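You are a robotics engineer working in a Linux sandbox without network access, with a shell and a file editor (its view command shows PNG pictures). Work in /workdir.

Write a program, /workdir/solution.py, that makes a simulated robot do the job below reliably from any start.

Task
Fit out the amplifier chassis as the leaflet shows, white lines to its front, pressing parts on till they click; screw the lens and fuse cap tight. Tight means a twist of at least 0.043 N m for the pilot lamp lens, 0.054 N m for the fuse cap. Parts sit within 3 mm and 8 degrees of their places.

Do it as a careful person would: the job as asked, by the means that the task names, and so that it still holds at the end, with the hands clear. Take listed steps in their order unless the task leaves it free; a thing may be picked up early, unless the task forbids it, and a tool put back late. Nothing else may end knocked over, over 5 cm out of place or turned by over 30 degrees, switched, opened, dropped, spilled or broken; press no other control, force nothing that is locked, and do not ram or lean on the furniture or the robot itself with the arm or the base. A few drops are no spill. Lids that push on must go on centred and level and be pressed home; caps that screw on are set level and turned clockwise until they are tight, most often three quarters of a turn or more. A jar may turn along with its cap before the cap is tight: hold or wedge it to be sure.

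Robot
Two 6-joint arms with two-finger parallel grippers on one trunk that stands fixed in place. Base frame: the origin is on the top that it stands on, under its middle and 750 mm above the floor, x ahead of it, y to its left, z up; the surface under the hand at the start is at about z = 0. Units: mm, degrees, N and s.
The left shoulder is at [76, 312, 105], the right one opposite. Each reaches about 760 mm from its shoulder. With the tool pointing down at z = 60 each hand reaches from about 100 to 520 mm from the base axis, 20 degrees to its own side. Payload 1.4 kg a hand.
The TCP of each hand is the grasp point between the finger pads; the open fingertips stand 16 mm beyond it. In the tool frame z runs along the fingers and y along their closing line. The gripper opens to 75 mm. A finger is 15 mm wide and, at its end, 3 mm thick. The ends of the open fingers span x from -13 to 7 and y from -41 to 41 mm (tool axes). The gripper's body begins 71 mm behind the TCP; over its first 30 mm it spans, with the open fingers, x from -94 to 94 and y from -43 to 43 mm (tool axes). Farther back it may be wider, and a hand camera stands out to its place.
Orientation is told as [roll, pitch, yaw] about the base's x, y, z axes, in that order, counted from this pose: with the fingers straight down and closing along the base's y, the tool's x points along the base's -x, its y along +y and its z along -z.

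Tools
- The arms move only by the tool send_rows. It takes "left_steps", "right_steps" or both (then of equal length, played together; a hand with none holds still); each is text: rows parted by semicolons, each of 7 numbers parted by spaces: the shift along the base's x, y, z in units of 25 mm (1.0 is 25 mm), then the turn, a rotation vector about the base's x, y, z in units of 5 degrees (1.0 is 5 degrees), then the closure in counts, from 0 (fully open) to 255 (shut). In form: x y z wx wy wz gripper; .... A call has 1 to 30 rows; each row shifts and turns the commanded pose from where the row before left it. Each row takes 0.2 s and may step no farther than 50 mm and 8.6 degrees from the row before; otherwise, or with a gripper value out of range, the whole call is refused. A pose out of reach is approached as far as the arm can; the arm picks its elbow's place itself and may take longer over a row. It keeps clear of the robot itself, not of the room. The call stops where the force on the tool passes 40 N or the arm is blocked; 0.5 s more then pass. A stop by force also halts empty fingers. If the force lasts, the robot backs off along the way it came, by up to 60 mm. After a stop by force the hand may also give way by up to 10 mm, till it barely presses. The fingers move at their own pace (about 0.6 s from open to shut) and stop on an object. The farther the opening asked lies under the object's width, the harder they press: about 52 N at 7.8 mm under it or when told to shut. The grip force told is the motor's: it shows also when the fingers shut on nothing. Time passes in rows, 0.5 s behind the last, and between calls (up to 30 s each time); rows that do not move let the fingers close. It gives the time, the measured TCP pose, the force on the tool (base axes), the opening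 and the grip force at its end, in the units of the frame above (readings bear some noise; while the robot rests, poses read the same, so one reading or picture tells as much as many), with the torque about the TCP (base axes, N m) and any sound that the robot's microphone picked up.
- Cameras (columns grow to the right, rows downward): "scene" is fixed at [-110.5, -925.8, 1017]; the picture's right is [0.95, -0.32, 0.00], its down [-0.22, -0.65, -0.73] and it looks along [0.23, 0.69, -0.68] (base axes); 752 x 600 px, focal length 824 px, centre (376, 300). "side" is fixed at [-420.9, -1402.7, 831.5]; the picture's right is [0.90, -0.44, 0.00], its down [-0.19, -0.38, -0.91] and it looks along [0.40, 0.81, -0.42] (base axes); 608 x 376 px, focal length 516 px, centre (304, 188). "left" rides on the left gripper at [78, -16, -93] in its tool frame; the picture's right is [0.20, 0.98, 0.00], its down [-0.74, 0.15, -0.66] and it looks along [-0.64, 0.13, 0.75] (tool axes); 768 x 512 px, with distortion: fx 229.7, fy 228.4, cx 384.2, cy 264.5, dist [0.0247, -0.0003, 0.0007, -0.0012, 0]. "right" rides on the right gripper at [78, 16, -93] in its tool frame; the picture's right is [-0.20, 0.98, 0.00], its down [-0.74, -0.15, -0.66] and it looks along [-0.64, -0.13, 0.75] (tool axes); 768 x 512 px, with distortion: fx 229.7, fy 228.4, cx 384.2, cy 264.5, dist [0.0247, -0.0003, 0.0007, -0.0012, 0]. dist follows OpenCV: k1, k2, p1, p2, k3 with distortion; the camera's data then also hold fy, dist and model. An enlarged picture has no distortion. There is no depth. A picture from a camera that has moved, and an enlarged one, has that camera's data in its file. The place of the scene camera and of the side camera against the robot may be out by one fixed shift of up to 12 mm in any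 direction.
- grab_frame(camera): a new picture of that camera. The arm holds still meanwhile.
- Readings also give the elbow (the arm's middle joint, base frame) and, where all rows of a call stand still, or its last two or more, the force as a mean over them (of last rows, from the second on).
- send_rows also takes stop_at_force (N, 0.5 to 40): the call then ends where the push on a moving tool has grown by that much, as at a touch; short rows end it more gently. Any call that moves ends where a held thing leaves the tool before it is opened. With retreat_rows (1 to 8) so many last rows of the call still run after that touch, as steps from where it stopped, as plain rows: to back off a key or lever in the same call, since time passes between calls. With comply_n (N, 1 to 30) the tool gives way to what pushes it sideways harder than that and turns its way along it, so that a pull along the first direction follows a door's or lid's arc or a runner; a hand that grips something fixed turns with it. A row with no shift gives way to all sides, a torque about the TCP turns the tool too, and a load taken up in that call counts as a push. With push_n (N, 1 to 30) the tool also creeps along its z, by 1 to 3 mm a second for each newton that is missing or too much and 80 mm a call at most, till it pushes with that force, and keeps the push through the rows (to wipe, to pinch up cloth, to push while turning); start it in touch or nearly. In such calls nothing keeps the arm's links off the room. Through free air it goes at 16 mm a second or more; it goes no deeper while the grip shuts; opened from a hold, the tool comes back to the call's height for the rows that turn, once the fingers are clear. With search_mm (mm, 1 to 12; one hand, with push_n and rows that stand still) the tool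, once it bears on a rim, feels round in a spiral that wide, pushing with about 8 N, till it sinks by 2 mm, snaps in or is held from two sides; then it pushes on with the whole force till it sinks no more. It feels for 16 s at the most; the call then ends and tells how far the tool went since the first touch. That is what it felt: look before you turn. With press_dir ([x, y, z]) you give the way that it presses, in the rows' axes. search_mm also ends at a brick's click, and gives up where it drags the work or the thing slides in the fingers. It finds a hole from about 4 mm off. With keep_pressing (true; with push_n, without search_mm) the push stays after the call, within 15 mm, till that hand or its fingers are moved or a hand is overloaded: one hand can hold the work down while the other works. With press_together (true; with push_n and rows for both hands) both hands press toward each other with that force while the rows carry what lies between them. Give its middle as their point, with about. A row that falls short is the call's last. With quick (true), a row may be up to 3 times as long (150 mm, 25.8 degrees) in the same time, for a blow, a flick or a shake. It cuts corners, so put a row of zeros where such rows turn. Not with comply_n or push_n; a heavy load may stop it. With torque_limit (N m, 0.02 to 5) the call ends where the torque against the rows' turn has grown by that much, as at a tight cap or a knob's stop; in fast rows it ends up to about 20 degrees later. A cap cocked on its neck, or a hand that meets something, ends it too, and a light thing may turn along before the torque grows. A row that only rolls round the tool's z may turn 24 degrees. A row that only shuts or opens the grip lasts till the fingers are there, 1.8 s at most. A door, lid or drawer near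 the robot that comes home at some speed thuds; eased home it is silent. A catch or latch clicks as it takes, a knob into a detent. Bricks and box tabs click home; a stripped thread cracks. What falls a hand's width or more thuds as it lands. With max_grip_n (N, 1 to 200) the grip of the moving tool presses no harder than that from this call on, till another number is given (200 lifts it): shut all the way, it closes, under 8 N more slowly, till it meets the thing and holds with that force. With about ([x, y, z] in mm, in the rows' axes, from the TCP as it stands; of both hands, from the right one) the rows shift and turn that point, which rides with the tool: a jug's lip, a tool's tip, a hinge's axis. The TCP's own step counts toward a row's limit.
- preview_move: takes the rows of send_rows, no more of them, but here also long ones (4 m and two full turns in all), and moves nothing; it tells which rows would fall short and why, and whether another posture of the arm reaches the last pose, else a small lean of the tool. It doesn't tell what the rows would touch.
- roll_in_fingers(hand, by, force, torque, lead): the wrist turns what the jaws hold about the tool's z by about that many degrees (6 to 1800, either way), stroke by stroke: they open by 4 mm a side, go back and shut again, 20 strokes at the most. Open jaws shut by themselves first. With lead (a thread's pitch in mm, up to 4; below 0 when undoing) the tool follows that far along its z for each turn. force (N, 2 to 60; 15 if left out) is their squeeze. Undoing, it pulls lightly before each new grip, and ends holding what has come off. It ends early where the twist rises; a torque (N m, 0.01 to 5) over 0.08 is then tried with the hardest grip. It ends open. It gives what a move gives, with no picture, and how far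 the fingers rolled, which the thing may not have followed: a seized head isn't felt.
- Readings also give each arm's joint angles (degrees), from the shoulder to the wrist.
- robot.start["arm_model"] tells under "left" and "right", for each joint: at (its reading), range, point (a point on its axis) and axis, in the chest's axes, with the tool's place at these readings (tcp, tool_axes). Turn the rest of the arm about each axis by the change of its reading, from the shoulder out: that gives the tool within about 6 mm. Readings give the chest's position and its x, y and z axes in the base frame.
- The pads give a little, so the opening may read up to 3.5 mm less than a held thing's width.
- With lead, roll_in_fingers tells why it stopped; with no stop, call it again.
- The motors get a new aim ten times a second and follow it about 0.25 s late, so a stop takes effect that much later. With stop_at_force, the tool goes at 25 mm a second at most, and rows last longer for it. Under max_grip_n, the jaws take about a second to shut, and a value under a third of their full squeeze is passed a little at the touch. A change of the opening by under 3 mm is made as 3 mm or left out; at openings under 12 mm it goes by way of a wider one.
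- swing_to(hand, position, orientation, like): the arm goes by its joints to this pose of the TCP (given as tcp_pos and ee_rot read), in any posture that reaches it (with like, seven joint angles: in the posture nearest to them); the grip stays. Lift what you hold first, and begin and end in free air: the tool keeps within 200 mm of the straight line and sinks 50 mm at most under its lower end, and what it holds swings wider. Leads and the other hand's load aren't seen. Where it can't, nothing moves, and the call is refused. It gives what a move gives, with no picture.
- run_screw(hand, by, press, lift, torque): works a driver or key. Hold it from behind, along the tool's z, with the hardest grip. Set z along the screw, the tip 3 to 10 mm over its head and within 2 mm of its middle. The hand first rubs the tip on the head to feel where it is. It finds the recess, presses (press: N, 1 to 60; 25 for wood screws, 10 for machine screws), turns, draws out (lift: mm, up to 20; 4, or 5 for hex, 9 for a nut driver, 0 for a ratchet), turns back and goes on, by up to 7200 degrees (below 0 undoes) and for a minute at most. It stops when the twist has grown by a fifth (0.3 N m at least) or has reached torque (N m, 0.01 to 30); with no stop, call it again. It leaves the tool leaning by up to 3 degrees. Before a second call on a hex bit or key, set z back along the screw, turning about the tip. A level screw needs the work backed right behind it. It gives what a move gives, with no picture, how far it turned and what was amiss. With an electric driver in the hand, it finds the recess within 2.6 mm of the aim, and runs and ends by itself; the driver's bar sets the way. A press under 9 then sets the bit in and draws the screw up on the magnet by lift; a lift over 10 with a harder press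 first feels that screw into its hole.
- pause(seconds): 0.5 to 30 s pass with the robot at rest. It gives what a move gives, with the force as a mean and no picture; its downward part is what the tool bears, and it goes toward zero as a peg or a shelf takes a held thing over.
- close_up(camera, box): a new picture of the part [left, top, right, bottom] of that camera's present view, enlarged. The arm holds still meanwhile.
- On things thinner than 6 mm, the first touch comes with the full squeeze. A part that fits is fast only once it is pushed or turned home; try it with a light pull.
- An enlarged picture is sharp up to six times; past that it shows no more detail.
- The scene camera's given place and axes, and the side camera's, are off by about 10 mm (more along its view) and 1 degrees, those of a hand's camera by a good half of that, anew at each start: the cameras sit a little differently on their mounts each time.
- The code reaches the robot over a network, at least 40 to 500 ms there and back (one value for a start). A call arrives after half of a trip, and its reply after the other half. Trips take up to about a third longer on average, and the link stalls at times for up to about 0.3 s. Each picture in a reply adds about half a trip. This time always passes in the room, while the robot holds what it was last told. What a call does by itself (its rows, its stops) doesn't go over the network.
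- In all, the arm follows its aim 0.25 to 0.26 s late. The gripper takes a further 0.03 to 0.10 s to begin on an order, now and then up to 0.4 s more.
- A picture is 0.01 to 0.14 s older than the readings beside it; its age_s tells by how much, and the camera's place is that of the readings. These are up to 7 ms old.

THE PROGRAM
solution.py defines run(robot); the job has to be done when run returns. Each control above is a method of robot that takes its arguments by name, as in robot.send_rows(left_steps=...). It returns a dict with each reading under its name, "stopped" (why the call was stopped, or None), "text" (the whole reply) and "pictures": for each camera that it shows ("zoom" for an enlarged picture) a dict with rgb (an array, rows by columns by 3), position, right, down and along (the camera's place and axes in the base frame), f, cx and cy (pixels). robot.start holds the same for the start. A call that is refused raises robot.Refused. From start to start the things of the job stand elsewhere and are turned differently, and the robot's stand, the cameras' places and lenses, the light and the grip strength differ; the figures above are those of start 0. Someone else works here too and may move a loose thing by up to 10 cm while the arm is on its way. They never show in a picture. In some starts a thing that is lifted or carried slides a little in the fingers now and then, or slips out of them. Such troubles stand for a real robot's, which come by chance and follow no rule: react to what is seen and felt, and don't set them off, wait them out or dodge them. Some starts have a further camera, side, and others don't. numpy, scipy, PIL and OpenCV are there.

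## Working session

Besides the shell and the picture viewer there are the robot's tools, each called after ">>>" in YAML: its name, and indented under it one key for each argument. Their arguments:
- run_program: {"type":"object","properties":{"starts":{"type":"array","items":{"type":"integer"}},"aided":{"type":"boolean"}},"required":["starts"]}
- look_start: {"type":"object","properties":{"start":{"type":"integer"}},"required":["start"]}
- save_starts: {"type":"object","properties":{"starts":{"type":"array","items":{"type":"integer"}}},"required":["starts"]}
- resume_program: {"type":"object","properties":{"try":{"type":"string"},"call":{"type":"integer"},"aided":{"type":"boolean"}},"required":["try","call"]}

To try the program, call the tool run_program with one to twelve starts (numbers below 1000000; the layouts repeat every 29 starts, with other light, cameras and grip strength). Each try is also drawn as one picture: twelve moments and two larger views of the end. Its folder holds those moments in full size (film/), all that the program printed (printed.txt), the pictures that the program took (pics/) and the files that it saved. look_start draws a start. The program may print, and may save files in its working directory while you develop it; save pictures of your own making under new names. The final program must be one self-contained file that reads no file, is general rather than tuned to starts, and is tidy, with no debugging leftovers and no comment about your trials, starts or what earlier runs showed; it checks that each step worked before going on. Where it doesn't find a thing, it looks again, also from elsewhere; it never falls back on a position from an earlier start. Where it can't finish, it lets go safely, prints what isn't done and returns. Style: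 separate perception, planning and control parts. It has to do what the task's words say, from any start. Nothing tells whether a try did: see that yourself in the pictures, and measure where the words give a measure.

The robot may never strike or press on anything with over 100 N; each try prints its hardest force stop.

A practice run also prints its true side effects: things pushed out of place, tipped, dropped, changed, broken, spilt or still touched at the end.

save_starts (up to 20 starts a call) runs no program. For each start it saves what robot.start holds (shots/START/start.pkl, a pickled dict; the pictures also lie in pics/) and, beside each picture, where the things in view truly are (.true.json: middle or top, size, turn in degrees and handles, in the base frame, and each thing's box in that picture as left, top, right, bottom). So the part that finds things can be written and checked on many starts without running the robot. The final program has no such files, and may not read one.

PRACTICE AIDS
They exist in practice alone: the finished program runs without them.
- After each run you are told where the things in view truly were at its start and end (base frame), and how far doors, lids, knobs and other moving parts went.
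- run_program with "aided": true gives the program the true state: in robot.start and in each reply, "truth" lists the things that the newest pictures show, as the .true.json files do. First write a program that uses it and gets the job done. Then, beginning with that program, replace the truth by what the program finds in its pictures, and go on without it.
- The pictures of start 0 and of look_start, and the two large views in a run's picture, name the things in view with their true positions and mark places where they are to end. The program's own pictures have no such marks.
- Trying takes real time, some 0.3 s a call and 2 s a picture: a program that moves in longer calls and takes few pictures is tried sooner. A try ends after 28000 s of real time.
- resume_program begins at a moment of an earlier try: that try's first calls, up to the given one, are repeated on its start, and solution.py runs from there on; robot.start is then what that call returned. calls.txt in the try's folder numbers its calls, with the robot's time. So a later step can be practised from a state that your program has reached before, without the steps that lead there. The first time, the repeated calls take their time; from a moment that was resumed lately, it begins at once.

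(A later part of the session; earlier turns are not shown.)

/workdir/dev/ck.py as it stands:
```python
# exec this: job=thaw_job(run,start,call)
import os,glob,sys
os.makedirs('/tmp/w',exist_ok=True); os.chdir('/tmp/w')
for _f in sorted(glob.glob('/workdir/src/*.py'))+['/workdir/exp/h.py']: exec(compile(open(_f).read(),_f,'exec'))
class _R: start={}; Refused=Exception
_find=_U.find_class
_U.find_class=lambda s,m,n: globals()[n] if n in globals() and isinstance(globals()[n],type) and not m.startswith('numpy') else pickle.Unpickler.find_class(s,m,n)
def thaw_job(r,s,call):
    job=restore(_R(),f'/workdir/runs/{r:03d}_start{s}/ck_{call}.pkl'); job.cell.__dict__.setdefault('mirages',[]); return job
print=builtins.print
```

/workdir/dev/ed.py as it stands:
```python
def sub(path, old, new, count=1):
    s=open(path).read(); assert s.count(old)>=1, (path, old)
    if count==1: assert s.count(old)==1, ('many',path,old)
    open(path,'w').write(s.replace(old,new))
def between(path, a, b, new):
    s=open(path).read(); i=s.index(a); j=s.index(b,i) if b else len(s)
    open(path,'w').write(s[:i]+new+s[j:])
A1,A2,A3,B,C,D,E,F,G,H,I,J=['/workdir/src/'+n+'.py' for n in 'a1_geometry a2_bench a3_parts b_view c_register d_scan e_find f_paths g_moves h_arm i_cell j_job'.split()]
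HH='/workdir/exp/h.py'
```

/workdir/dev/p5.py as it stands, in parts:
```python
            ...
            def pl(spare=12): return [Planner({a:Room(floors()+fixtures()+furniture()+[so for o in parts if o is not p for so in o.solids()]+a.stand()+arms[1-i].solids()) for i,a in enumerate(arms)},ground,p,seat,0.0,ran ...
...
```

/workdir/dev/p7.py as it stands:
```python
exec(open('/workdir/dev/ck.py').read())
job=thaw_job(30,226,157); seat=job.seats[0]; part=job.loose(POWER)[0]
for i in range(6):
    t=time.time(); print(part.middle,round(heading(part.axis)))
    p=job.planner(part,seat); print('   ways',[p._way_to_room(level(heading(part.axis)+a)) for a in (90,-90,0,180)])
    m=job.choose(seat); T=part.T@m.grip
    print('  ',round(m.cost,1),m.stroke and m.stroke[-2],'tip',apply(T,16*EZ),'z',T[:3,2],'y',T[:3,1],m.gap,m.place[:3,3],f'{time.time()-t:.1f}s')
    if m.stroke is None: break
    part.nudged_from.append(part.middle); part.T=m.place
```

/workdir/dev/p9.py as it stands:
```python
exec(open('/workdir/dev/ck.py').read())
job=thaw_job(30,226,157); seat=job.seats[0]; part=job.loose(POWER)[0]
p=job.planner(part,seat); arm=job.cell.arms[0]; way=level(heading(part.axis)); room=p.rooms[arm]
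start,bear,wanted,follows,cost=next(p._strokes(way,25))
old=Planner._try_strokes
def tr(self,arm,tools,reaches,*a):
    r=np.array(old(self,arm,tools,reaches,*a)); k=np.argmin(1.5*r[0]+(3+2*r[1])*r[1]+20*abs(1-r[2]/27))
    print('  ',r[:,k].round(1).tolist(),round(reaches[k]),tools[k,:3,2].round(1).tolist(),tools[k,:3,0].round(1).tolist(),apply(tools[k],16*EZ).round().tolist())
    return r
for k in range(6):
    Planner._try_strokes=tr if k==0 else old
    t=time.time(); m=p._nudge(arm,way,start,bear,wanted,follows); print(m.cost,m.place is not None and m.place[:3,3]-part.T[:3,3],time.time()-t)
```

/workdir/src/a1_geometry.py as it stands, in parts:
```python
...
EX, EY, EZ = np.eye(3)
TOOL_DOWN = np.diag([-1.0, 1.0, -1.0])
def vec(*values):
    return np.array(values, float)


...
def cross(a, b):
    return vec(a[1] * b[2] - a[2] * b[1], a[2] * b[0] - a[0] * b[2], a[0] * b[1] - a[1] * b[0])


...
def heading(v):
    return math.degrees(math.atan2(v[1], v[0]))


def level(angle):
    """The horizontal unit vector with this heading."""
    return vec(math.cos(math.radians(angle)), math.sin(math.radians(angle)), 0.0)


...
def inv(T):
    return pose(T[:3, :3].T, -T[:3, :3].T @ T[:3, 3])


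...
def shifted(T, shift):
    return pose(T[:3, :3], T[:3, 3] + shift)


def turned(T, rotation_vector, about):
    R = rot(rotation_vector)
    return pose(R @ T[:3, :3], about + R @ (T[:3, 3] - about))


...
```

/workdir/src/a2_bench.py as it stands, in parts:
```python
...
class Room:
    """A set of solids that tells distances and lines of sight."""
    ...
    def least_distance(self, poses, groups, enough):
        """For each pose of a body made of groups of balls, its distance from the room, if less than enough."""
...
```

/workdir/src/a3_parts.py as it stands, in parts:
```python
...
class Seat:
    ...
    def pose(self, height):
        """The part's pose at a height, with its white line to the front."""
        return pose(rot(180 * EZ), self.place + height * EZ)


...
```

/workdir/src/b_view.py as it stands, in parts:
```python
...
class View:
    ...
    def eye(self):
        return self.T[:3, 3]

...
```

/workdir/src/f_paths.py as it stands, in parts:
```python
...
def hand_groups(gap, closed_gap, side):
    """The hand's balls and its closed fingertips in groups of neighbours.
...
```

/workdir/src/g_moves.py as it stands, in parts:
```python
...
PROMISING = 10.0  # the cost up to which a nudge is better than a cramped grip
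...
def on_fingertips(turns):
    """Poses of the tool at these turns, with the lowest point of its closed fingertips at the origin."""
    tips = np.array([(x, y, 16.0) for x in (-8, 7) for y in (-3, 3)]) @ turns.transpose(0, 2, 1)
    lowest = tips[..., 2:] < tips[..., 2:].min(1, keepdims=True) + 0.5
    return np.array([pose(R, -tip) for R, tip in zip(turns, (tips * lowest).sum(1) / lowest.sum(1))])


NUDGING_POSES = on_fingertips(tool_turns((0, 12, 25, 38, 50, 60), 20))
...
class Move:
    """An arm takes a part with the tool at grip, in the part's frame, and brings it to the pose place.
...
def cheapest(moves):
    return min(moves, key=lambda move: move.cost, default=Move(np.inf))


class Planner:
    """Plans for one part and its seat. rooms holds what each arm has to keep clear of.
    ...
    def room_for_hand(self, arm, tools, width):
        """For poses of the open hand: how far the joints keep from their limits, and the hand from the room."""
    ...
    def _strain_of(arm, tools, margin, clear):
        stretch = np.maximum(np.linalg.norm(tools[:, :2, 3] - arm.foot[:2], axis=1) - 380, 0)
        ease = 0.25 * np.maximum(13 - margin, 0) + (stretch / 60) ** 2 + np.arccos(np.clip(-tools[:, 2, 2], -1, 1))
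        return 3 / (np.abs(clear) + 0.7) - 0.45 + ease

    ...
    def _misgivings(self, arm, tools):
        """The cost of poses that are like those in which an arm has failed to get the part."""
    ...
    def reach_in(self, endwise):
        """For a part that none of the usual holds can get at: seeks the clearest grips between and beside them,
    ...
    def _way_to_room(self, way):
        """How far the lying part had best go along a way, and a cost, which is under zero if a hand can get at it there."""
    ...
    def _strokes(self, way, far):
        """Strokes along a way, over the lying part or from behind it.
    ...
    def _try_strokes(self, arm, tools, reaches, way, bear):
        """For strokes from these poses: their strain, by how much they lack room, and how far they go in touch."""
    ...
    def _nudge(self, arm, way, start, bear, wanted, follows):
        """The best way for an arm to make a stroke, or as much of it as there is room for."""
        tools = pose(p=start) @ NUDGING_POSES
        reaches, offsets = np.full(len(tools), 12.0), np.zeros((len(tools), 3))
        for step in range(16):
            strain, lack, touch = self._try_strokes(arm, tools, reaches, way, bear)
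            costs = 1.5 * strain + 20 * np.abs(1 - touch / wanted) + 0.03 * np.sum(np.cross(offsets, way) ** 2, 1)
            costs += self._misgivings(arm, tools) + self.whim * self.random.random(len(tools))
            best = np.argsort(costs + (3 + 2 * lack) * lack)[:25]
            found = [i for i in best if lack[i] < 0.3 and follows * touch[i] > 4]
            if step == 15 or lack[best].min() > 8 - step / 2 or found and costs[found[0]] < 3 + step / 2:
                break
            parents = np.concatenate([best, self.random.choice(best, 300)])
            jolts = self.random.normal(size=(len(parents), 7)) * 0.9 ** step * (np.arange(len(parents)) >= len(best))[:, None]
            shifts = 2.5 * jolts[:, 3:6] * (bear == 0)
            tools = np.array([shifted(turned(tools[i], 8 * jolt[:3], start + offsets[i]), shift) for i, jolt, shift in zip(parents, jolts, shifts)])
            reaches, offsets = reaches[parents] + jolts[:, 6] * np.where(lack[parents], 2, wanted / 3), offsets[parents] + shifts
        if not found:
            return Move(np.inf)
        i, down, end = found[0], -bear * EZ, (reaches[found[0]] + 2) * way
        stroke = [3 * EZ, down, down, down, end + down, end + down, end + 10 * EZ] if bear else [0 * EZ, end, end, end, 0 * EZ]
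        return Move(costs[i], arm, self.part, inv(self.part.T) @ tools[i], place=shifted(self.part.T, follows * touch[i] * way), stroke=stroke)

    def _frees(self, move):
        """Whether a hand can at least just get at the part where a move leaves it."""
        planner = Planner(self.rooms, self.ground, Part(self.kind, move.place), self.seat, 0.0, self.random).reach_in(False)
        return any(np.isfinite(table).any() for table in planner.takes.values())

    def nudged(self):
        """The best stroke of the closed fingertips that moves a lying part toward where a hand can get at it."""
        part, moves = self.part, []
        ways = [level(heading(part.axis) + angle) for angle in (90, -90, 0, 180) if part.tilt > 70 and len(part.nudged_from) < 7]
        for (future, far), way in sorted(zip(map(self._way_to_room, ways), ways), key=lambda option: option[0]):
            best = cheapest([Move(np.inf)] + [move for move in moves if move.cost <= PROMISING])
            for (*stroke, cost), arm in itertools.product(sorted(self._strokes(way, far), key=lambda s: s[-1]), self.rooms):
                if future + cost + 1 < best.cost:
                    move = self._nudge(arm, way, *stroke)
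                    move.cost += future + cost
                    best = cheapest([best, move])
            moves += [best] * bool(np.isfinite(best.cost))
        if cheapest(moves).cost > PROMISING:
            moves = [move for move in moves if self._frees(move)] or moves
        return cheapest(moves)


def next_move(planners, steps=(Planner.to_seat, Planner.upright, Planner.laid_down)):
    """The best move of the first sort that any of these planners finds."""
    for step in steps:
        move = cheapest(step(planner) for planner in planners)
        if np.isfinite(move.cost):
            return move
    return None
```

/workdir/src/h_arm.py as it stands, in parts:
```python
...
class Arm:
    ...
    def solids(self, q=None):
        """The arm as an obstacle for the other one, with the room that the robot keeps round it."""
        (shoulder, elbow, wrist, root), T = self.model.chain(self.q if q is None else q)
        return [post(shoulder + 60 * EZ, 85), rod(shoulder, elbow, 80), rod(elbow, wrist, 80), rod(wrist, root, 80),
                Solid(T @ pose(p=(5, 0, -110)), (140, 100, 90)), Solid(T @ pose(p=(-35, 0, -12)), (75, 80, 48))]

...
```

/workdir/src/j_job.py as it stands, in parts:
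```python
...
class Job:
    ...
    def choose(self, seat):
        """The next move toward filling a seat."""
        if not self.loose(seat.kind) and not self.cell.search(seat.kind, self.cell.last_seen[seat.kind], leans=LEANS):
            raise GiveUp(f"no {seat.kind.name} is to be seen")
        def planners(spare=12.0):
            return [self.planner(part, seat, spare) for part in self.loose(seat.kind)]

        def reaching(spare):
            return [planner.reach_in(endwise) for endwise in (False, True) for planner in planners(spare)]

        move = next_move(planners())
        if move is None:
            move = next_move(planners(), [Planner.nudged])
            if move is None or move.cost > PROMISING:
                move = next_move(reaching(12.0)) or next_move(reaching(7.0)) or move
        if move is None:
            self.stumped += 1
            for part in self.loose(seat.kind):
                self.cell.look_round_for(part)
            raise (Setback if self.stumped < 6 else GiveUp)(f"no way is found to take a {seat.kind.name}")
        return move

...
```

```bash
cd /workdir; cat > /tmp/e.py <<'E'
exec(open('/workdir/dev/ed.py').read())
between(G,"    def _try_strokes(self","    def _frees(self",'''    def _try_strokes(self, arm, tools, reaches, way, bear):
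        """For strokes from these poses: their strain, by how much they lack room, and how far they go in touch."""
        def ahead(far):
            poses = tools.copy()
            poses[:, :3, 3] += np.outer(far, way)
            return poses

        body, fingers = Room(self.part.solids()), hand_groups(0, 0, arm.kinematics.sign_of_side)
        stations = (tools @ pose(p=-38 * EZ), tools, ahead(reaches / 2), ahead(reaches))
        margin, clear = np.min([self.room_for_hand(arm, poses, 0) for poses in stations], 0)
        apart = body.least_distance(tools, fingers, 25.0)
        strain, spare = self._strain_of(arm, tools, margin, np.maximum(clear, 1.5)), np.minimum(margin - 5, clear + 0.5)
        if bear:
            return strain, np.maximum(-np.minimum(spare, apart + 5), 0), reaches
        sunk = -body.least_distance(ahead(apart + 5), fingers, 25.0)
        lack = np.maximum(-np.min([spare, apart - 1.5, sunk - 3.3], 0), 0)
        return strain + 0.1 * np.maximum(7 - apart, 0), lack, reaches - apart - 5 + sunk

    def _nudge(self, arm, way, start, bear, wanted, follows):
        """The best way for an arm to make a stroke, or as much of it as there is room for."""
        tools = pose(p=start) @ NUDGING_POSES
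        reaches, offsets = np.full(len(tools), 10.0), np.zeros((len(tools), 3))
        for step in range(25):
            strain, lack, touch = self._try_strokes(arm, tools, reaches, way, bear)
            costs = 1.5 * strain + 20 * np.abs(1 - touch / wanted) + 0.02 * np.sum(np.cross(offsets, way) ** 2, 1)
            costs += self._misgivings(arm, tools) + self.whim * self.random.random(len(tools))
            best = np.argsort(costs + (2 + 2 * lack) * lack)[:25]
            found = [i for i in best if lack[i] < 0.3 and follows * touch[i] > 4]
            if step == 24 or lack[best].min() > max(9 - step, 1) or found and costs[found[0]] < 3 + step / 2:
                break
            parents = np.concatenate([best, self.random.choice(best, 300)])
            jolts = self.random.normal(size=(325, 7)) * np.append(np.zeros(25), self.random.uniform(0.1, 1, 300))[:, None]
            shifts = 3 * jolts[:, 3:6] * (bear == 0)
            tools = np.array([shifted(turned(tools[i], 10 * jolt[:3], start + offsets[i]), shift) for i, jolt, shift in zip(parents, jolts, shifts)])
            reaches, offsets = reaches[parents] + jolts[:, 6] * wanted / 2 - shifts @ way, offsets[parents] + shifts
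        if not found:
            return Move(np.inf)
        i, down, end = found[0], -bear * EZ, (reaches[found[0]] + 3) * way
        stroke = [3 * EZ, down, down, down, end + down, end + down, end + 10 * EZ] if bear else [0 * EZ, end, end, end, 0 * EZ]
        return Move(costs[i], arm, self.part, inv(self.part.T) @ tools[i], place=shifted(self.part.T, follows * touch[i] * way), stroke=stroke)

''')
E
python /tmp/e.py; timeout 300 python dev/p9.py
```

```text
   [3.4, 4.6, 13.1] 10 [0.4, 0.4, -0.8] [-0.1, -0.9, -0.5] [180.0, 400.0, 15.0]
   [2.7, 0.0, -9.5] 1 [0.7, 0.0, -0.8] [-0.2, 1.0, -0.1] [182.0, 387.0, 14.0]
   [2.3, 0.0, -6.0] 5 [0.5, 0.2, -0.9] [-0.2, 1.0, 0.1] [179.0, 387.0, 14.0]
   [2.1, 0.0, -3.8] 7 [0.5, 0.3, -0.8] [-0.3, 0.9, 0.1] [180.0, 387.0, 12.0]
   [2.1, 0.0, -3.1] 8 [0.5, 0.3, -0.8] [-0.3, 0.9, 0.1] [180.0, 387.0, 12.0]
   [3.3, 0.0, -0.3] 12 [0.4, 0.3, -0.9] [-0.2, 0.9, 0.3] [177.0, 385.0, 13.0]
   [3.5, 0.0, 1.8] 14 [0.4, 0.4, -0.8] [-0.2, 0.9, 0.3] [177.0, 384.0, 13.0]
   [3.5, 0.0, 1.8] 14 [0.4, 0.4, -0.8] [-0.2, 0.9, 0.3] [177.0, 384.0, 13.0]
   [2.8, 0.0, 0.4] 10 [0.4, 0.3, -0.8] [-0.2, 0.9, 0.3] [174.0, 387.0, 10.0]
   [2.8, 0.0, 1.4] 14 [0.4, 0.4, -0.8] [-0.2, 0.9, 0.3] [177.0, 385.0, 14.0]
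   [2.2, 0.0, 0.9] 11 [0.5, 0.4, -0.8] [-0.3, 0.9, 0.3] [180.0, 388.0, 14.0]
   [2.3, 0.0, 1.2] 10 [0.4, 0.4, -0.8] [-0.3, 0.9, 0.3] [172.0, 388.0, 13.0]
   [2.3, 0.0, 1.2] 10 [0.4, 0.4, -0.8] [-0.3, 0.9, 0.3] [172.0, 388.0, 13.0]
   [2.0, 0.0, 0.6] 10 [0.4, 0.4, -0.8] [-0.3, 0.9, 0.3] [172.0, 387.0, 13.0]
   [2.0, 0.0, 0.6] 10 [0.4, 0.4, -0.8] [-0.3, 0.9, 0.3] [172.0, 387.0, 13.0]
   [3.5, 0.4, 8.2] 19 [0.4, 0.5, -0.8] [-0.2, 0.9, 0.4] [174.0, 388.0, 8.0]
   [3.5, 0.4, 8.2] 19 [0.4, 0.5, -0.8] [-0.2, 0.9, 0.4] [174.0, 388.0, 8.0]
   [3.5, 0.4, 8.2] 19 [0.4, 0.5, -0.8] [-0.2, 0.9, 0.4] [174.0, 388.0, 8.0]
   [3.5, 0.4, 8.2] 19 [0.4, 0.5, -0.8] [-0.2, 0.9, 0.4] [174.0, 388.0, 8.0]
   [3.5, 0.4, 8.2] 19 [0.4, 0.5, -0.8] [-0.2, 0.9, 0.4] [174.0, 388.0, 8.0]
   [3.5, 0.4, 8.2] 19 [0.4, 0.5, -0.8] [-0.2, 0.9, 0.4] [174.0, 388.0, 8.0]
   [3.5, 0.4, 8.2] 19 [0.4, 0.5, -0.8] [-0.2, 0.9, 0.4] [174.0, 388.0, 8.0]
   [3.5, 0.4, 8.2] 19 [0.4, 0.5, -0.8] [-0.2, 0.9, 0.4] [174.0, 388.0, 8.0]
   [3.4, 0.1, 8.5] 19 [0.4, 0.5, -0.8] [-0.2, 0.9, 0.5] [175.0, 388.0, 8.0]
   [3.4, 0.1, 8.5] 19 [0.4, 0.5, -0.8] [-0.2, 0.9, 0.5] [175.0, 388.0, 8.0]
19.77455703795894 [-1.9  8.3  0. ] 2.6414499282836914
22.040766450821607 [-0.9  4.1  0. ] 2.783198595046997
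21.4380474959621 [-1.   4.3  0. ] 2.533937692642212
21.33138449925046 [-1.   4.5  0. ] 2.717546224594116
21.193849005812254 [-1.2  5.1  0. ] 2.560969591140747
22.455884034601997 [-1.1  4.9  0. ] 2.631194591522217
```

```bash
cd /workdir; cat > /tmp/e.py <<'E'
exec(open('/workdir/dev/ed.py').read())
between(G,"    def _nudge(self","    def _frees(self",'''    def _nudge(self, arm, way, start, bear, wanted, follows):
        """The best way for an arm to make a stroke, or as much of it as there is room for.

        A guess holds the tool's lean and heading, where the stroke starts and how far along the way it ends."""
        scatter = vec(10, 10, 10, *[3 * (bear == 0)] * 3, wanted / 2)
        guesses = self.random.uniform(vec(-50, -50, -180, *start, 0), vec(50, 50, 180, *start, 12), (1000, 7))
        for step in range(25):
            tools, offsets = on_fingertips(guesses[:, :2], guesses[:, 2], guesses[:, 3:6]), guesses[:, 3:6] - start
            reaches = guesses[:, 6] - offsets @ way
            strain, lack, touch = self._try_strokes(arm, tools, reaches, way, bear)
            costs = 1.5 * strain + 20 * np.abs(1 - touch / wanted) + 0.02 * np.sum(np.cross(offsets, way) ** 2, 1)
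            costs += self._misgivings(arm, tools) + self.whim * self.random.random(len(tools))
            best = np.argsort(costs + (2 + 2 * lack) * lack)[:30]
            found = [i for i in best if lack[i] < 0.3 and follows * touch[i] > 4]
            if lack[best].min() > max(9 - step, 1) or found and costs[found[0]] < 3 + step / 2:
                break
            a, b, c = guesses[self.random.choice(best, (3, 300))]
            jolts = self.random.normal(size=a.shape) * scatter * self.random.random((len(a), 1)) ** 2
            guesses = np.concatenate([guesses[best], a + (b - c) * self.random.integers(0, 2, (len(a), 1)) + jolts])
        if not found:
            return Move(np.inf)
        i, down, end = found[0], -bear * EZ, (reaches[found[0]] + 3) * way
        stroke = [3 * EZ, down, down, down, end + down, end + down, end + 10 * EZ] if bear else [0 * EZ, end, end, end, 0 * EZ]
        return Move(costs[i], arm, self.part, inv(self.part.T) @ tools[i], place=shifted(self.part.T, follows * touch[i] * way), stroke=stroke)

''')
between(G,"def on_fingertips(turns):","class Holds:",'''def on_fingertips(lean, facing, place):
    """Poses of the tool, leaning about x and y and facing round z, with the lowest point of its closed fingertips at a place."""
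    tools = np.tile(np.eye(4), (len(place), 1, 1))
    turns = Rotation.from_rotvec(lean @ [EX, EY], degrees=True) * Rotation.from_rotvec(np.outer(facing, EZ), degrees=True)
    tools[:, :3, :3] = turns.as_matrix() @ TOOL_DOWN
    tips = np.array([(x, y, 16.0) for x in (-8, 7) for y in (-3, 3)]) @ tools[:, :3, :3].transpose(0, 2, 1)
    low = np.exp(-2 * (tips[..., 2:] - tips[..., 2:].min(1, keepdims=True)))
    tools[:, :3, 3] = place - (tips * low).sum(1) / low.sum(1)
    return tools


''')
E
python /tmp/e.py; sed -i 's/tr if k==0 else old/old/; s/range(6)/range(10)/' dev/p9.py; timeout 300 python dev/p9.py; timeout 400 python dev/p7.py
```

```text
inf False 2.3470957279205322
inf False 2.503993511199951
inf False 2.4612579345703125
inf False 2.4220449924468994
inf False 2.508253335952759
inf False 2.5392448902130127
inf False 2.4744980335235596
20.778968199993283 [-1.4  6.   0. ] 2.5078792572021484
inf False 2.566926956176758
20.72943526524064 [-1.1  4.8  0. ] 2.578495979309082
[165.7 441.4  17. ] 103
   ways [(np.float64(15.137057778672613), 10), (inf, 0), (np.float64(15.26336821619344), 25), (np.float64(21.60470463558696), 5)]
   37.9 [-3.2 14.1  0. ] tip [170.2 392.3  15.3] z [ 0.4  0.6 -0.7] y [0.9 0.1 0.5] 0.0 [172.8 410.6  18.9] 23.5s
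[164.2 448.   17. ] 103
   ways [(np.float64(13.61270552348585), 5), (np.float64(21.487643610949828), 5), (np.float64(14.261541978449), 25), (np.float64(24.685450288238613), 17)]
   57.6 None tip [160.3 479.8  13.5] z [ 0.4  0.1 -0.9] y [-0.9 -0.2 -0.4] 28.4 [-99.2 403.2  26.6] 31.7s
```

```bash
cd /workdir; cat > /tmp/e.py <<'E'
exec(open('/workdir/dev/ed.py').read())
sub(G,"best = np.argsort(costs + (2 + 2 * lack) * lack)[:30]","best = np.argsort(costs + (4 + 4 * lack) * lack + 2 * np.clip(8 - touch, 0, None))[:30]")
E
python /tmp/e.py; timeout 300 python dev/p9.py
```

```text
inf False 2.2692317962646484
inf False 2.341444730758667
inf False 2.639467239379883
inf False 1.0032248497009277
inf False 2.3527333736419678
20.275278095653388 [-1.9  8.2  0. ] 2.5057151317596436
inf False 2.2330236434936523
inf False 2.434846878051758
20.671292560017967 [-1.8  7.8  0. ] 2.4145679473876953
21.356275045592135 [-1.1  4.9  0. ] 2.404158592224121
```

```bash
cd /workdir; sed -i 's/Planner._try_strokes=old/Planner._try_strokes=tr if k<2 else old/; s/range(10)/range(2)/; s/(3+2\*r\[1\])\*r\[1\]/(4+4*r[1])*r[1]+2*np.clip(8-r[2],0,None)/' dev/p9.py; timeout 300 python dev/p9.py | awk 'NR%2==1'
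```

```text
   [3.1, 2.5, -5.4] 1 [0.6, 0.1, -0.8] [-0.2, 1.0, -0.0] [180.0, 391.0, 12.0]
   [2.2, 1.4, -6.3] 3 [0.5, 0.1, -0.8] [-0.3, 0.9, -0.1] [180.0, 388.0, 13.0]
   [2.1, 0.0, -5.5] 5 [0.5, 0.2, -0.8] [-0.4, 0.9, -0.1] [179.0, 388.0, 10.0]
   [2.4, 0.0, -1.8] 3 [0.6, 0.3, -0.8] [-0.5, 0.9, -0.0] [174.0, 392.0, 16.0]
   [2.2, 0.0, -1.7] 5 [0.6, 0.3, -0.8] [-0.5, 0.8, -0.0] [174.0, 390.0, 16.0]
   [2.4, 0.0, -1.0] 3 [0.5, 0.3, -0.8] [-0.5, 0.9, -0.0] [173.0, 393.0, 15.0]
   [2.4, 0.0, 0.6] 4 [0.5, 0.4, -0.8] [-0.6, 0.8, -0.0] [172.0, 392.0, 16.0]
   [2.4, 0.0, 0.6] 4 [0.5, 0.4, -0.8] [-0.6, 0.8, -0.0] [172.0, 392.0, 16.0]
   [2.4, 0.0, 0.6] 5 [0.5, 0.4, -0.8] [-0.6, 0.8, -0.0] [172.0, 392.0, 16.0]
   [2.5, 0.0, 0.7] 4 [0.5, 0.4, -0.8] [-0.6, 0.8, -0.0] [172.0, 393.0, 16.0]
   [2.7, 0.0, 0.9] 3 [0.5, 0.4, -0.8] [-0.6, 0.8, 0.0] [171.0, 395.0, 16.0]
   [2.7, 0.0, 0.9] 3 [0.5, 0.4, -0.8] [-0.6, 0.8, 0.0] [171.0, 395.0, 16.0]
   [2.7, 0.0, 0.9] 3 [0.5, 0.4, -0.8] [-0.6, 0.8, 0.0] [171.0, 395.0, 16.0]
   [2.3, 0.0, -8.1] 0 [0.6, 0.2, -0.8] [-0.5, 0.9, -0.2] [182.0, 390.0, 14.0]
   [2.3, 0.0, -6.7] 2 [0.6, 0.2, -0.8] [-0.5, 0.8, -0.2] [182.0, 390.0, 14.0]
   [2.3, 0.0, -3.5] 5 [0.6, 0.3, -0.8] [-0.5, 0.9, -0.1] [182.0, 390.0, 9.0]
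   [2.3, 0.0, -3.1] 5 [0.6, 0.3, -0.8] [-0.5, 0.9, -0.1] [182.0, 390.0, 9.0]
   [2.5, 0.0, -2.7] 1 [0.6, 0.3, -0.8] [-0.5, 0.9, -0.0] [178.0, 393.0, 15.0]
   [2.3, 0.0, -2.2] 3 [0.5, 0.3, -0.8] [-0.5, 0.9, -0.0] [172.0, 391.0, 14.0]
   [2.2, 0.0, -2.0] 4 [0.6, 0.3, -0.8] [-0.5, 0.9, -0.0] [173.0, 391.0, 15.0]
   [2.4, 0.4, -0.8] 3 [0.6, 0.3, -0.8] [-0.5, 0.9, -0.0] [172.0, 392.0, 15.0]
   [2.4, 0.0, -1.2] 3 [0.6, 0.3, -0.8] [-0.5, 0.9, -0.0] [172.0, 392.0, 15.0]
   [2.4, 0.0, -1.2] 3 [0.6, 0.3, -0.8] [-0.5, 0.9, -0.0] [172.0, 392.0, 15.0]
   [2.1, 0.0, -1.1] 6 [0.6, 0.3, -0.8] [-0.5, 0.8, -0.1] [174.0, 389.0, 15.0]
   [2.4, 0.0, -0.2] 4 [0.5, 0.3, -0.8] [-0.5, 0.8, -0.0] [173.0, 392.0, 15.0]
   [2.6, 0.0, 0.0] 2 [0.5, 0.3, -0.8] [-0.5, 0.8, -0.0] [172.0, 394.0, 16.0]
```

```bash
cd /workdir; cat > /tmp/e.py <<'E'
exec(open('/workdir/dev/ed.py').read())
between(G,"            a, b, c = guesses[","        if not found:",'''            jolts = self.random.normal(size=(400, 7)) * scatter * self.random.uniform(0.05, 1, (400, 1)) * (self.random.random((400, 7)) < 0.6)
            guesses = np.concatenate([guesses[best], guesses[self.random.choice(best, 400)] + jolts])
''')
sub(G,"scatter = vec(10, 10, 10, *[3 * (bear == 0)] * 3, wanted / 2)","scatter = vec(12, 12, 20, *[4 * (bear == 0)] * 3, wanted / 2)")
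sub(G,"(4 + 4 * lack) * lack","(3 + 2 * lack) * lack")
E
python /tmp/e.py;  sed -i 's/tr if k<2 else old/old/; s/range(2)/range(12)/' dev/p9.py; timeout 300 python dev/p9.py
```

```text
inf False 1.0959811210632324
inf False 1.1862127780914307
inf False 1.3298234939575195
inf False 0.9993770122528076
inf False 1.0631232261657715
20.82679366089278 [-1.8  7.9  0. ] 3.1851587295532227
20.471688996178745 [-1.8  7.8  0. ] 3.0013749599456787
20.45972677692751 [-1.8  7.8  0. ] 3.082937002182007
inf False 0.9746501445770264
22.593164397470208 [-1.2  5.1  0. ] 3.2703514099121094
20.33027724593976 [-2.1  9.   0. ] 3.3747498989105225
inf False 1.1991050243377686
```

```bash
cd /workdir; cat > /tmp/e.py <<'E'
exec(open('/workdir/dev/ed.py').read())
sub(G,"(3 + 2 * lack) * lack","(3 + 4 * lack) * lack")
sub(G,"if lack[best].min() > max(9 - step, 1)","if lack.min() > max(8 - step, 1)")
E
python /tmp/e.py; timeout 300 python dev/p9.py
```

```text
20.297125554534183 [-1.8  7.8  0. ] 3.324599504470825
20.787882121050956 [-1.8  7.9  0. ] 3.5627517700195312
inf False 3.621262550354004
21.313669447280446 [-1.8  7.9  0. ] 3.632862091064453
inf False 3.6801278591156006
inf False 3.822570562362671
21.32949217279478 [-1.5  6.7  0. ] 3.4560842514038086
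inf False 3.612795352935791
inf False 4.130967855453491
21.999539305243445 [-1.5  6.6  0. ] 3.7712621688842773
21.069369614937138 [-1.6  7.2  0. ] 3.983722448348999
20.048367435160554 [-1.6  6.9  0. ] 4.778199672698975
```

```bash
cd /workdir; (timeout 400 python dev/p7.py > /tmp/p7.txt 2>&1 &) ; cat dev/p5.py; timeout 500 python dev/p5.py 0,1,6,13 7 2>&1 | tail -50; cat /tmp/p7.txt
```

```text
import sys
ARGS=sys.argv[1:]; sys.argv=['x']
exec(open('/workdir/dev/p1.py').read().split("if __name__")[0])
ground=Ground(); random=np.random.default_rng(0)
for s in [int(a) for a in ARGS[0].split(',')]:
  for flip in (0,1):
    arms,parts=setup_truth(s,flip)
    if len(ARGS)>2:
        x,y,z,h=eval(ARGS[2]); k=globals()[ARGS[3]]; p=min((p for p in parts if p.kind is k),key=lambda p:norm(p.middle-(x,y,z))); p.T=placed(k,vec(x,y,z),level(h+180*flip),-EZ).T
    n=0; T0=time.time()
    for seat in seats_in_order()[:int(ARGS[1])]:
        for step in range(9):
            options=[p for p in parts if p.kind is seat.kind and not p.fitted]
            if not options: print(s,seat.name,'no part'); break
            def pl(spare=12): return [Planner({a:Room(floors()+fixtures()+furniture()+[so for o in parts if o is not p for so in o.solids()]+a.stand()+arms[1-i].solids()) for i,a in enumerate(arms)},ground,p,seat,0.0,random,spare) for p in options]
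            m=next_move(pl()); how=''
            if m is None:
                m=next_move(pl(),[Planner.nudged]); how=f'nudge {m and round(m.cost)}'
                if m is None or m.cost>PROMISING:
                    r=next_move([x.reach_in(e) for e in (0,1) for x in pl(12)]); how+=' r12'
                    if r is None: r=next_move([x.reach_in(e) for e in (0,1) for x in pl(7)]); how+=' r7'
                    m=r or m
            if m is None: print('  ',s,flip,seat.kind.name,'NO MOVE',[(p.middle.round().tolist(),round(heading(p.axis))) for p in options]); parts.remove(options[0]); break
            p=m.part; n+=1
            if how or m.gap<1.4*p.kind.radius: print('  ',s,flip,seat.kind.name,how,p.middle.round(),round(heading(p.axis)),m.stroke if m.stroke is None else (m.stroke[-2].round(),(p.T@m.grip)[:3,3].round(),(p.T@m.grip)[:3,2].round(1)),f'gap {m.gap:.0f} cost {m.cost:.0f} lean {angle_between(m.grip[:3,2],-EZ):.0f}')
            p.nudged_from+=[p.middle]*(m.stroke is not None); p.T=m.place
            if m.seated: p.fitted=True; break
        else: print('  ',s,flip,seat.name,'LOOP')
    print(s,'moves',n,f'cpu {time.time()-T0:.0f}',flush=True)
0 moves 17 cpu 27
   0 1 power tube nudge -1 [158. 486.  16.] -75 (array([-31.,  -8.,  -4.]), array([153., 487.,  46.]), array([ 0.5,  0.1, -0.8])) gap 0 cost -1 lean 91
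0 moves 18 cpu 41
   1 0 capacitor nudge -10 [ 18. 528.  16.] 3 (array([  2., -34.,  -4.]), array([ 16., 528.,  49.]), array([-0. ,  0.3, -1. ])) gap 0 cost -10 lean 88
1 moves 16 cpu 48
   1 1 capacitor nudge -11 [ 18. 528.  16.] -177 (array([  2., -34.,  -4.]), array([  9., 525.,  48.]), array([-0. ,  0.4, -0.9])) gap 0 cost -11 lean 91
1 moves 13 cpu 28
   6 0 power tube nudge 20 r12 [154. 453.  15.] 108 None gap 28 cost 55 lean 91
6 moves 11 cpu 62
6 moves 13 cpu 9
   13 0 power tube nudge -13 [-28. 522.  16.] 177 (array([ -2., -31.,  -4.]), array([-31., 510.,  44.]), array([-0.5,  0.6, -0.6])) gap 0 cost -13 lean 122
   13 0 preamp tube nudge 23 r12 [ 27. 215.  19.] -175 None gap 20 cost 59 lean 80
13 moves 18 cpu 37
   13 1 power tube nudge -13 [-28. 522.  16.] -3 (array([ -2., -31.,  -4.]), array([-21., 518.,  47.]), array([ 0.2,  0.5, -0.9])) gap 0 cost -13 lean 97
   13 1 preamp tube nudge 29 r12 [ 27. 215.  19.] 5 None gap 20 cost 59 lean 97
13 moves 15 cpu 29
[165.7 441.4  17. ] 103
   ways [(np.float64(15.137057778672613), 10), (inf, 0), (np.float64(15.26336821619344), 25), (np.float64(21.60470463558696), 5)]
   37.0 [-4.  17.6  0. ] tip [171.3 388.2  15.5] z [ 0.4  0.5 -0.7] y [0.9 0.1 0.5] 0.0 [172.9 410.2  18.9] 67.7s
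[164.3 447.5  17. ] 103
   ways [(np.float64(13.89896545221956), 5), (np.float64(21.820660015992143), 5), (np.float64(14.392470419496865), 25), (np.float64(24.818428788704665), 17)]
   58.3 None tip [160.3 480.1  13.4] z [ 0.4  0.1 -0.9] y [-0.9 -0.2 -0.4] 28.4 [-99.2 403.2  26.6] 92.6s
```

```bash
cd /workdir; cat > /tmp/e.py <<'E'
exec(open('/workdir/dev/ed.py').read())
between(G,"    def nudged(self):","def next_move(",'''    def _nudges(self, limit):
        """For each way that a lying part may go, the best stroke of the closed fingertips, if it costs less than a limit."""
        part = self.part
        for angle in (90, -90, 0, 180) if part.tilt > 70 and len(part.nudged_from) < 7 else ():
            way, best = level(heading(part.axis) + angle), Move(limit)
            future, far = self._way_to_room(way)
            for (*stroke, cost), arm in itertools.product(sorted(self._strokes(way, far), key=lambda s: s[-1]), self.rooms):
                if future + cost + 3 < best.cost:
                    move = self._nudge(arm, way, *stroke)
                    move.cost += future + cost
                    best = cheapest([best, move])
            if best.arm:
                yield best

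    def nudged_free(self):
        """The best nudge toward where a hand can well get at the part."""
        return cheapest(self._nudges(PROMISING))

    def nudged_anyhow(self):
        """The best nudge that is left, if may be to where a hand can just get at the part."""
        moves = list(self._nudges(np.inf))
        return cheapest([move for move in moves if self._frees(move)] or moves)


''')
between(J,"        move = next_move(planners())\n","        if move is None:\n            self.stumped",'''        move = (next_move(planners()) or next_move(planners(), [Planner.nudged_free]) or next_move(reaching(12.0))
                or next_move(reaching(7.0)) or next_move(planners(), [Planner.nudged_anyhow]))
''')
sub(J,'''is to be seen")
        def planners''','''is to be seen")

        def planners''')
p='/workdir/dev/p5.py'
between(p,"                m=next_move(pl(),[Planner.nudged])","            if m is None: print(",'''                m=next_move(pl(),[Planner.nudged_free]); how='nudge'
                if m is None: m=next_move([x.reach_in(e) for e in (0,1) for x in pl(12)]); how='r12'
                if m is None: m=next_move([x.reach_in(e) for e in (0,1) for x in pl(7)]); how='r7'
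                if m is None: m=next_move(pl(),[Planner.nudged_anyhow]); how='anyhow'
''')
E
python /tmp/e.py; (timeout 400 python dev/p7.py > /tmp/p7.txt 2>&1 &) ; timeout 500 python dev/p5.py 22 2 170.5,490.5,15.5,96 POWER 2>&1 | tail; timeout 300 python dev/p5.py 22,20,25,3 2 | tail -20; cat /tmp/p7.txt; cat exp/x3.py exp/x1.py; ls exp
```

```text
   22 0 power tube r7 [170. 490.  16.] 96 None gap 28 cost 65 lean 118
22 moves 4 cpu 53
   22 1 power tube nudge [170. 490.  16.] -84 (array([-32.,  -3.,  -4.]), array([163., 487.,  45.]), array([ 0.4,  0.4, -0.8])) gap 0 cost 8 lean 71
   22 1 power tube nudge [159. 489.  16.] -84 (array([-32.,  -3.,  -4.]), array([155., 487.,  46.]), array([ 0. ,  0.2, -1. ])) gap 0 cost 5 lean 76
22 moves 6 cpu 87
22 moves 3 cpu 3
22 moves 5 cpu 9
20 moves 4 cpu 5
20 moves 4 cpu 6
25 moves 6 cpu 13
25 moves 7 cpu 16
3 moves 4 cpu 5
3 moves 4 cpu 6
SUBSETS=None
SUBSETS=[[0,1,2],[4,5,7,8],[10,11,12],[13,14,15,16]]
base0.py
base1.py
base2.py
e1.py
e10.py
e11.py
e12.py
e13.py
e14.py
e2.py
e3.py
e4.py
e5.py
e6.py
e7.py
e8.py
e9.py
h.py
prim.py
x1.py
x2.py
x3.py
x4.py
```

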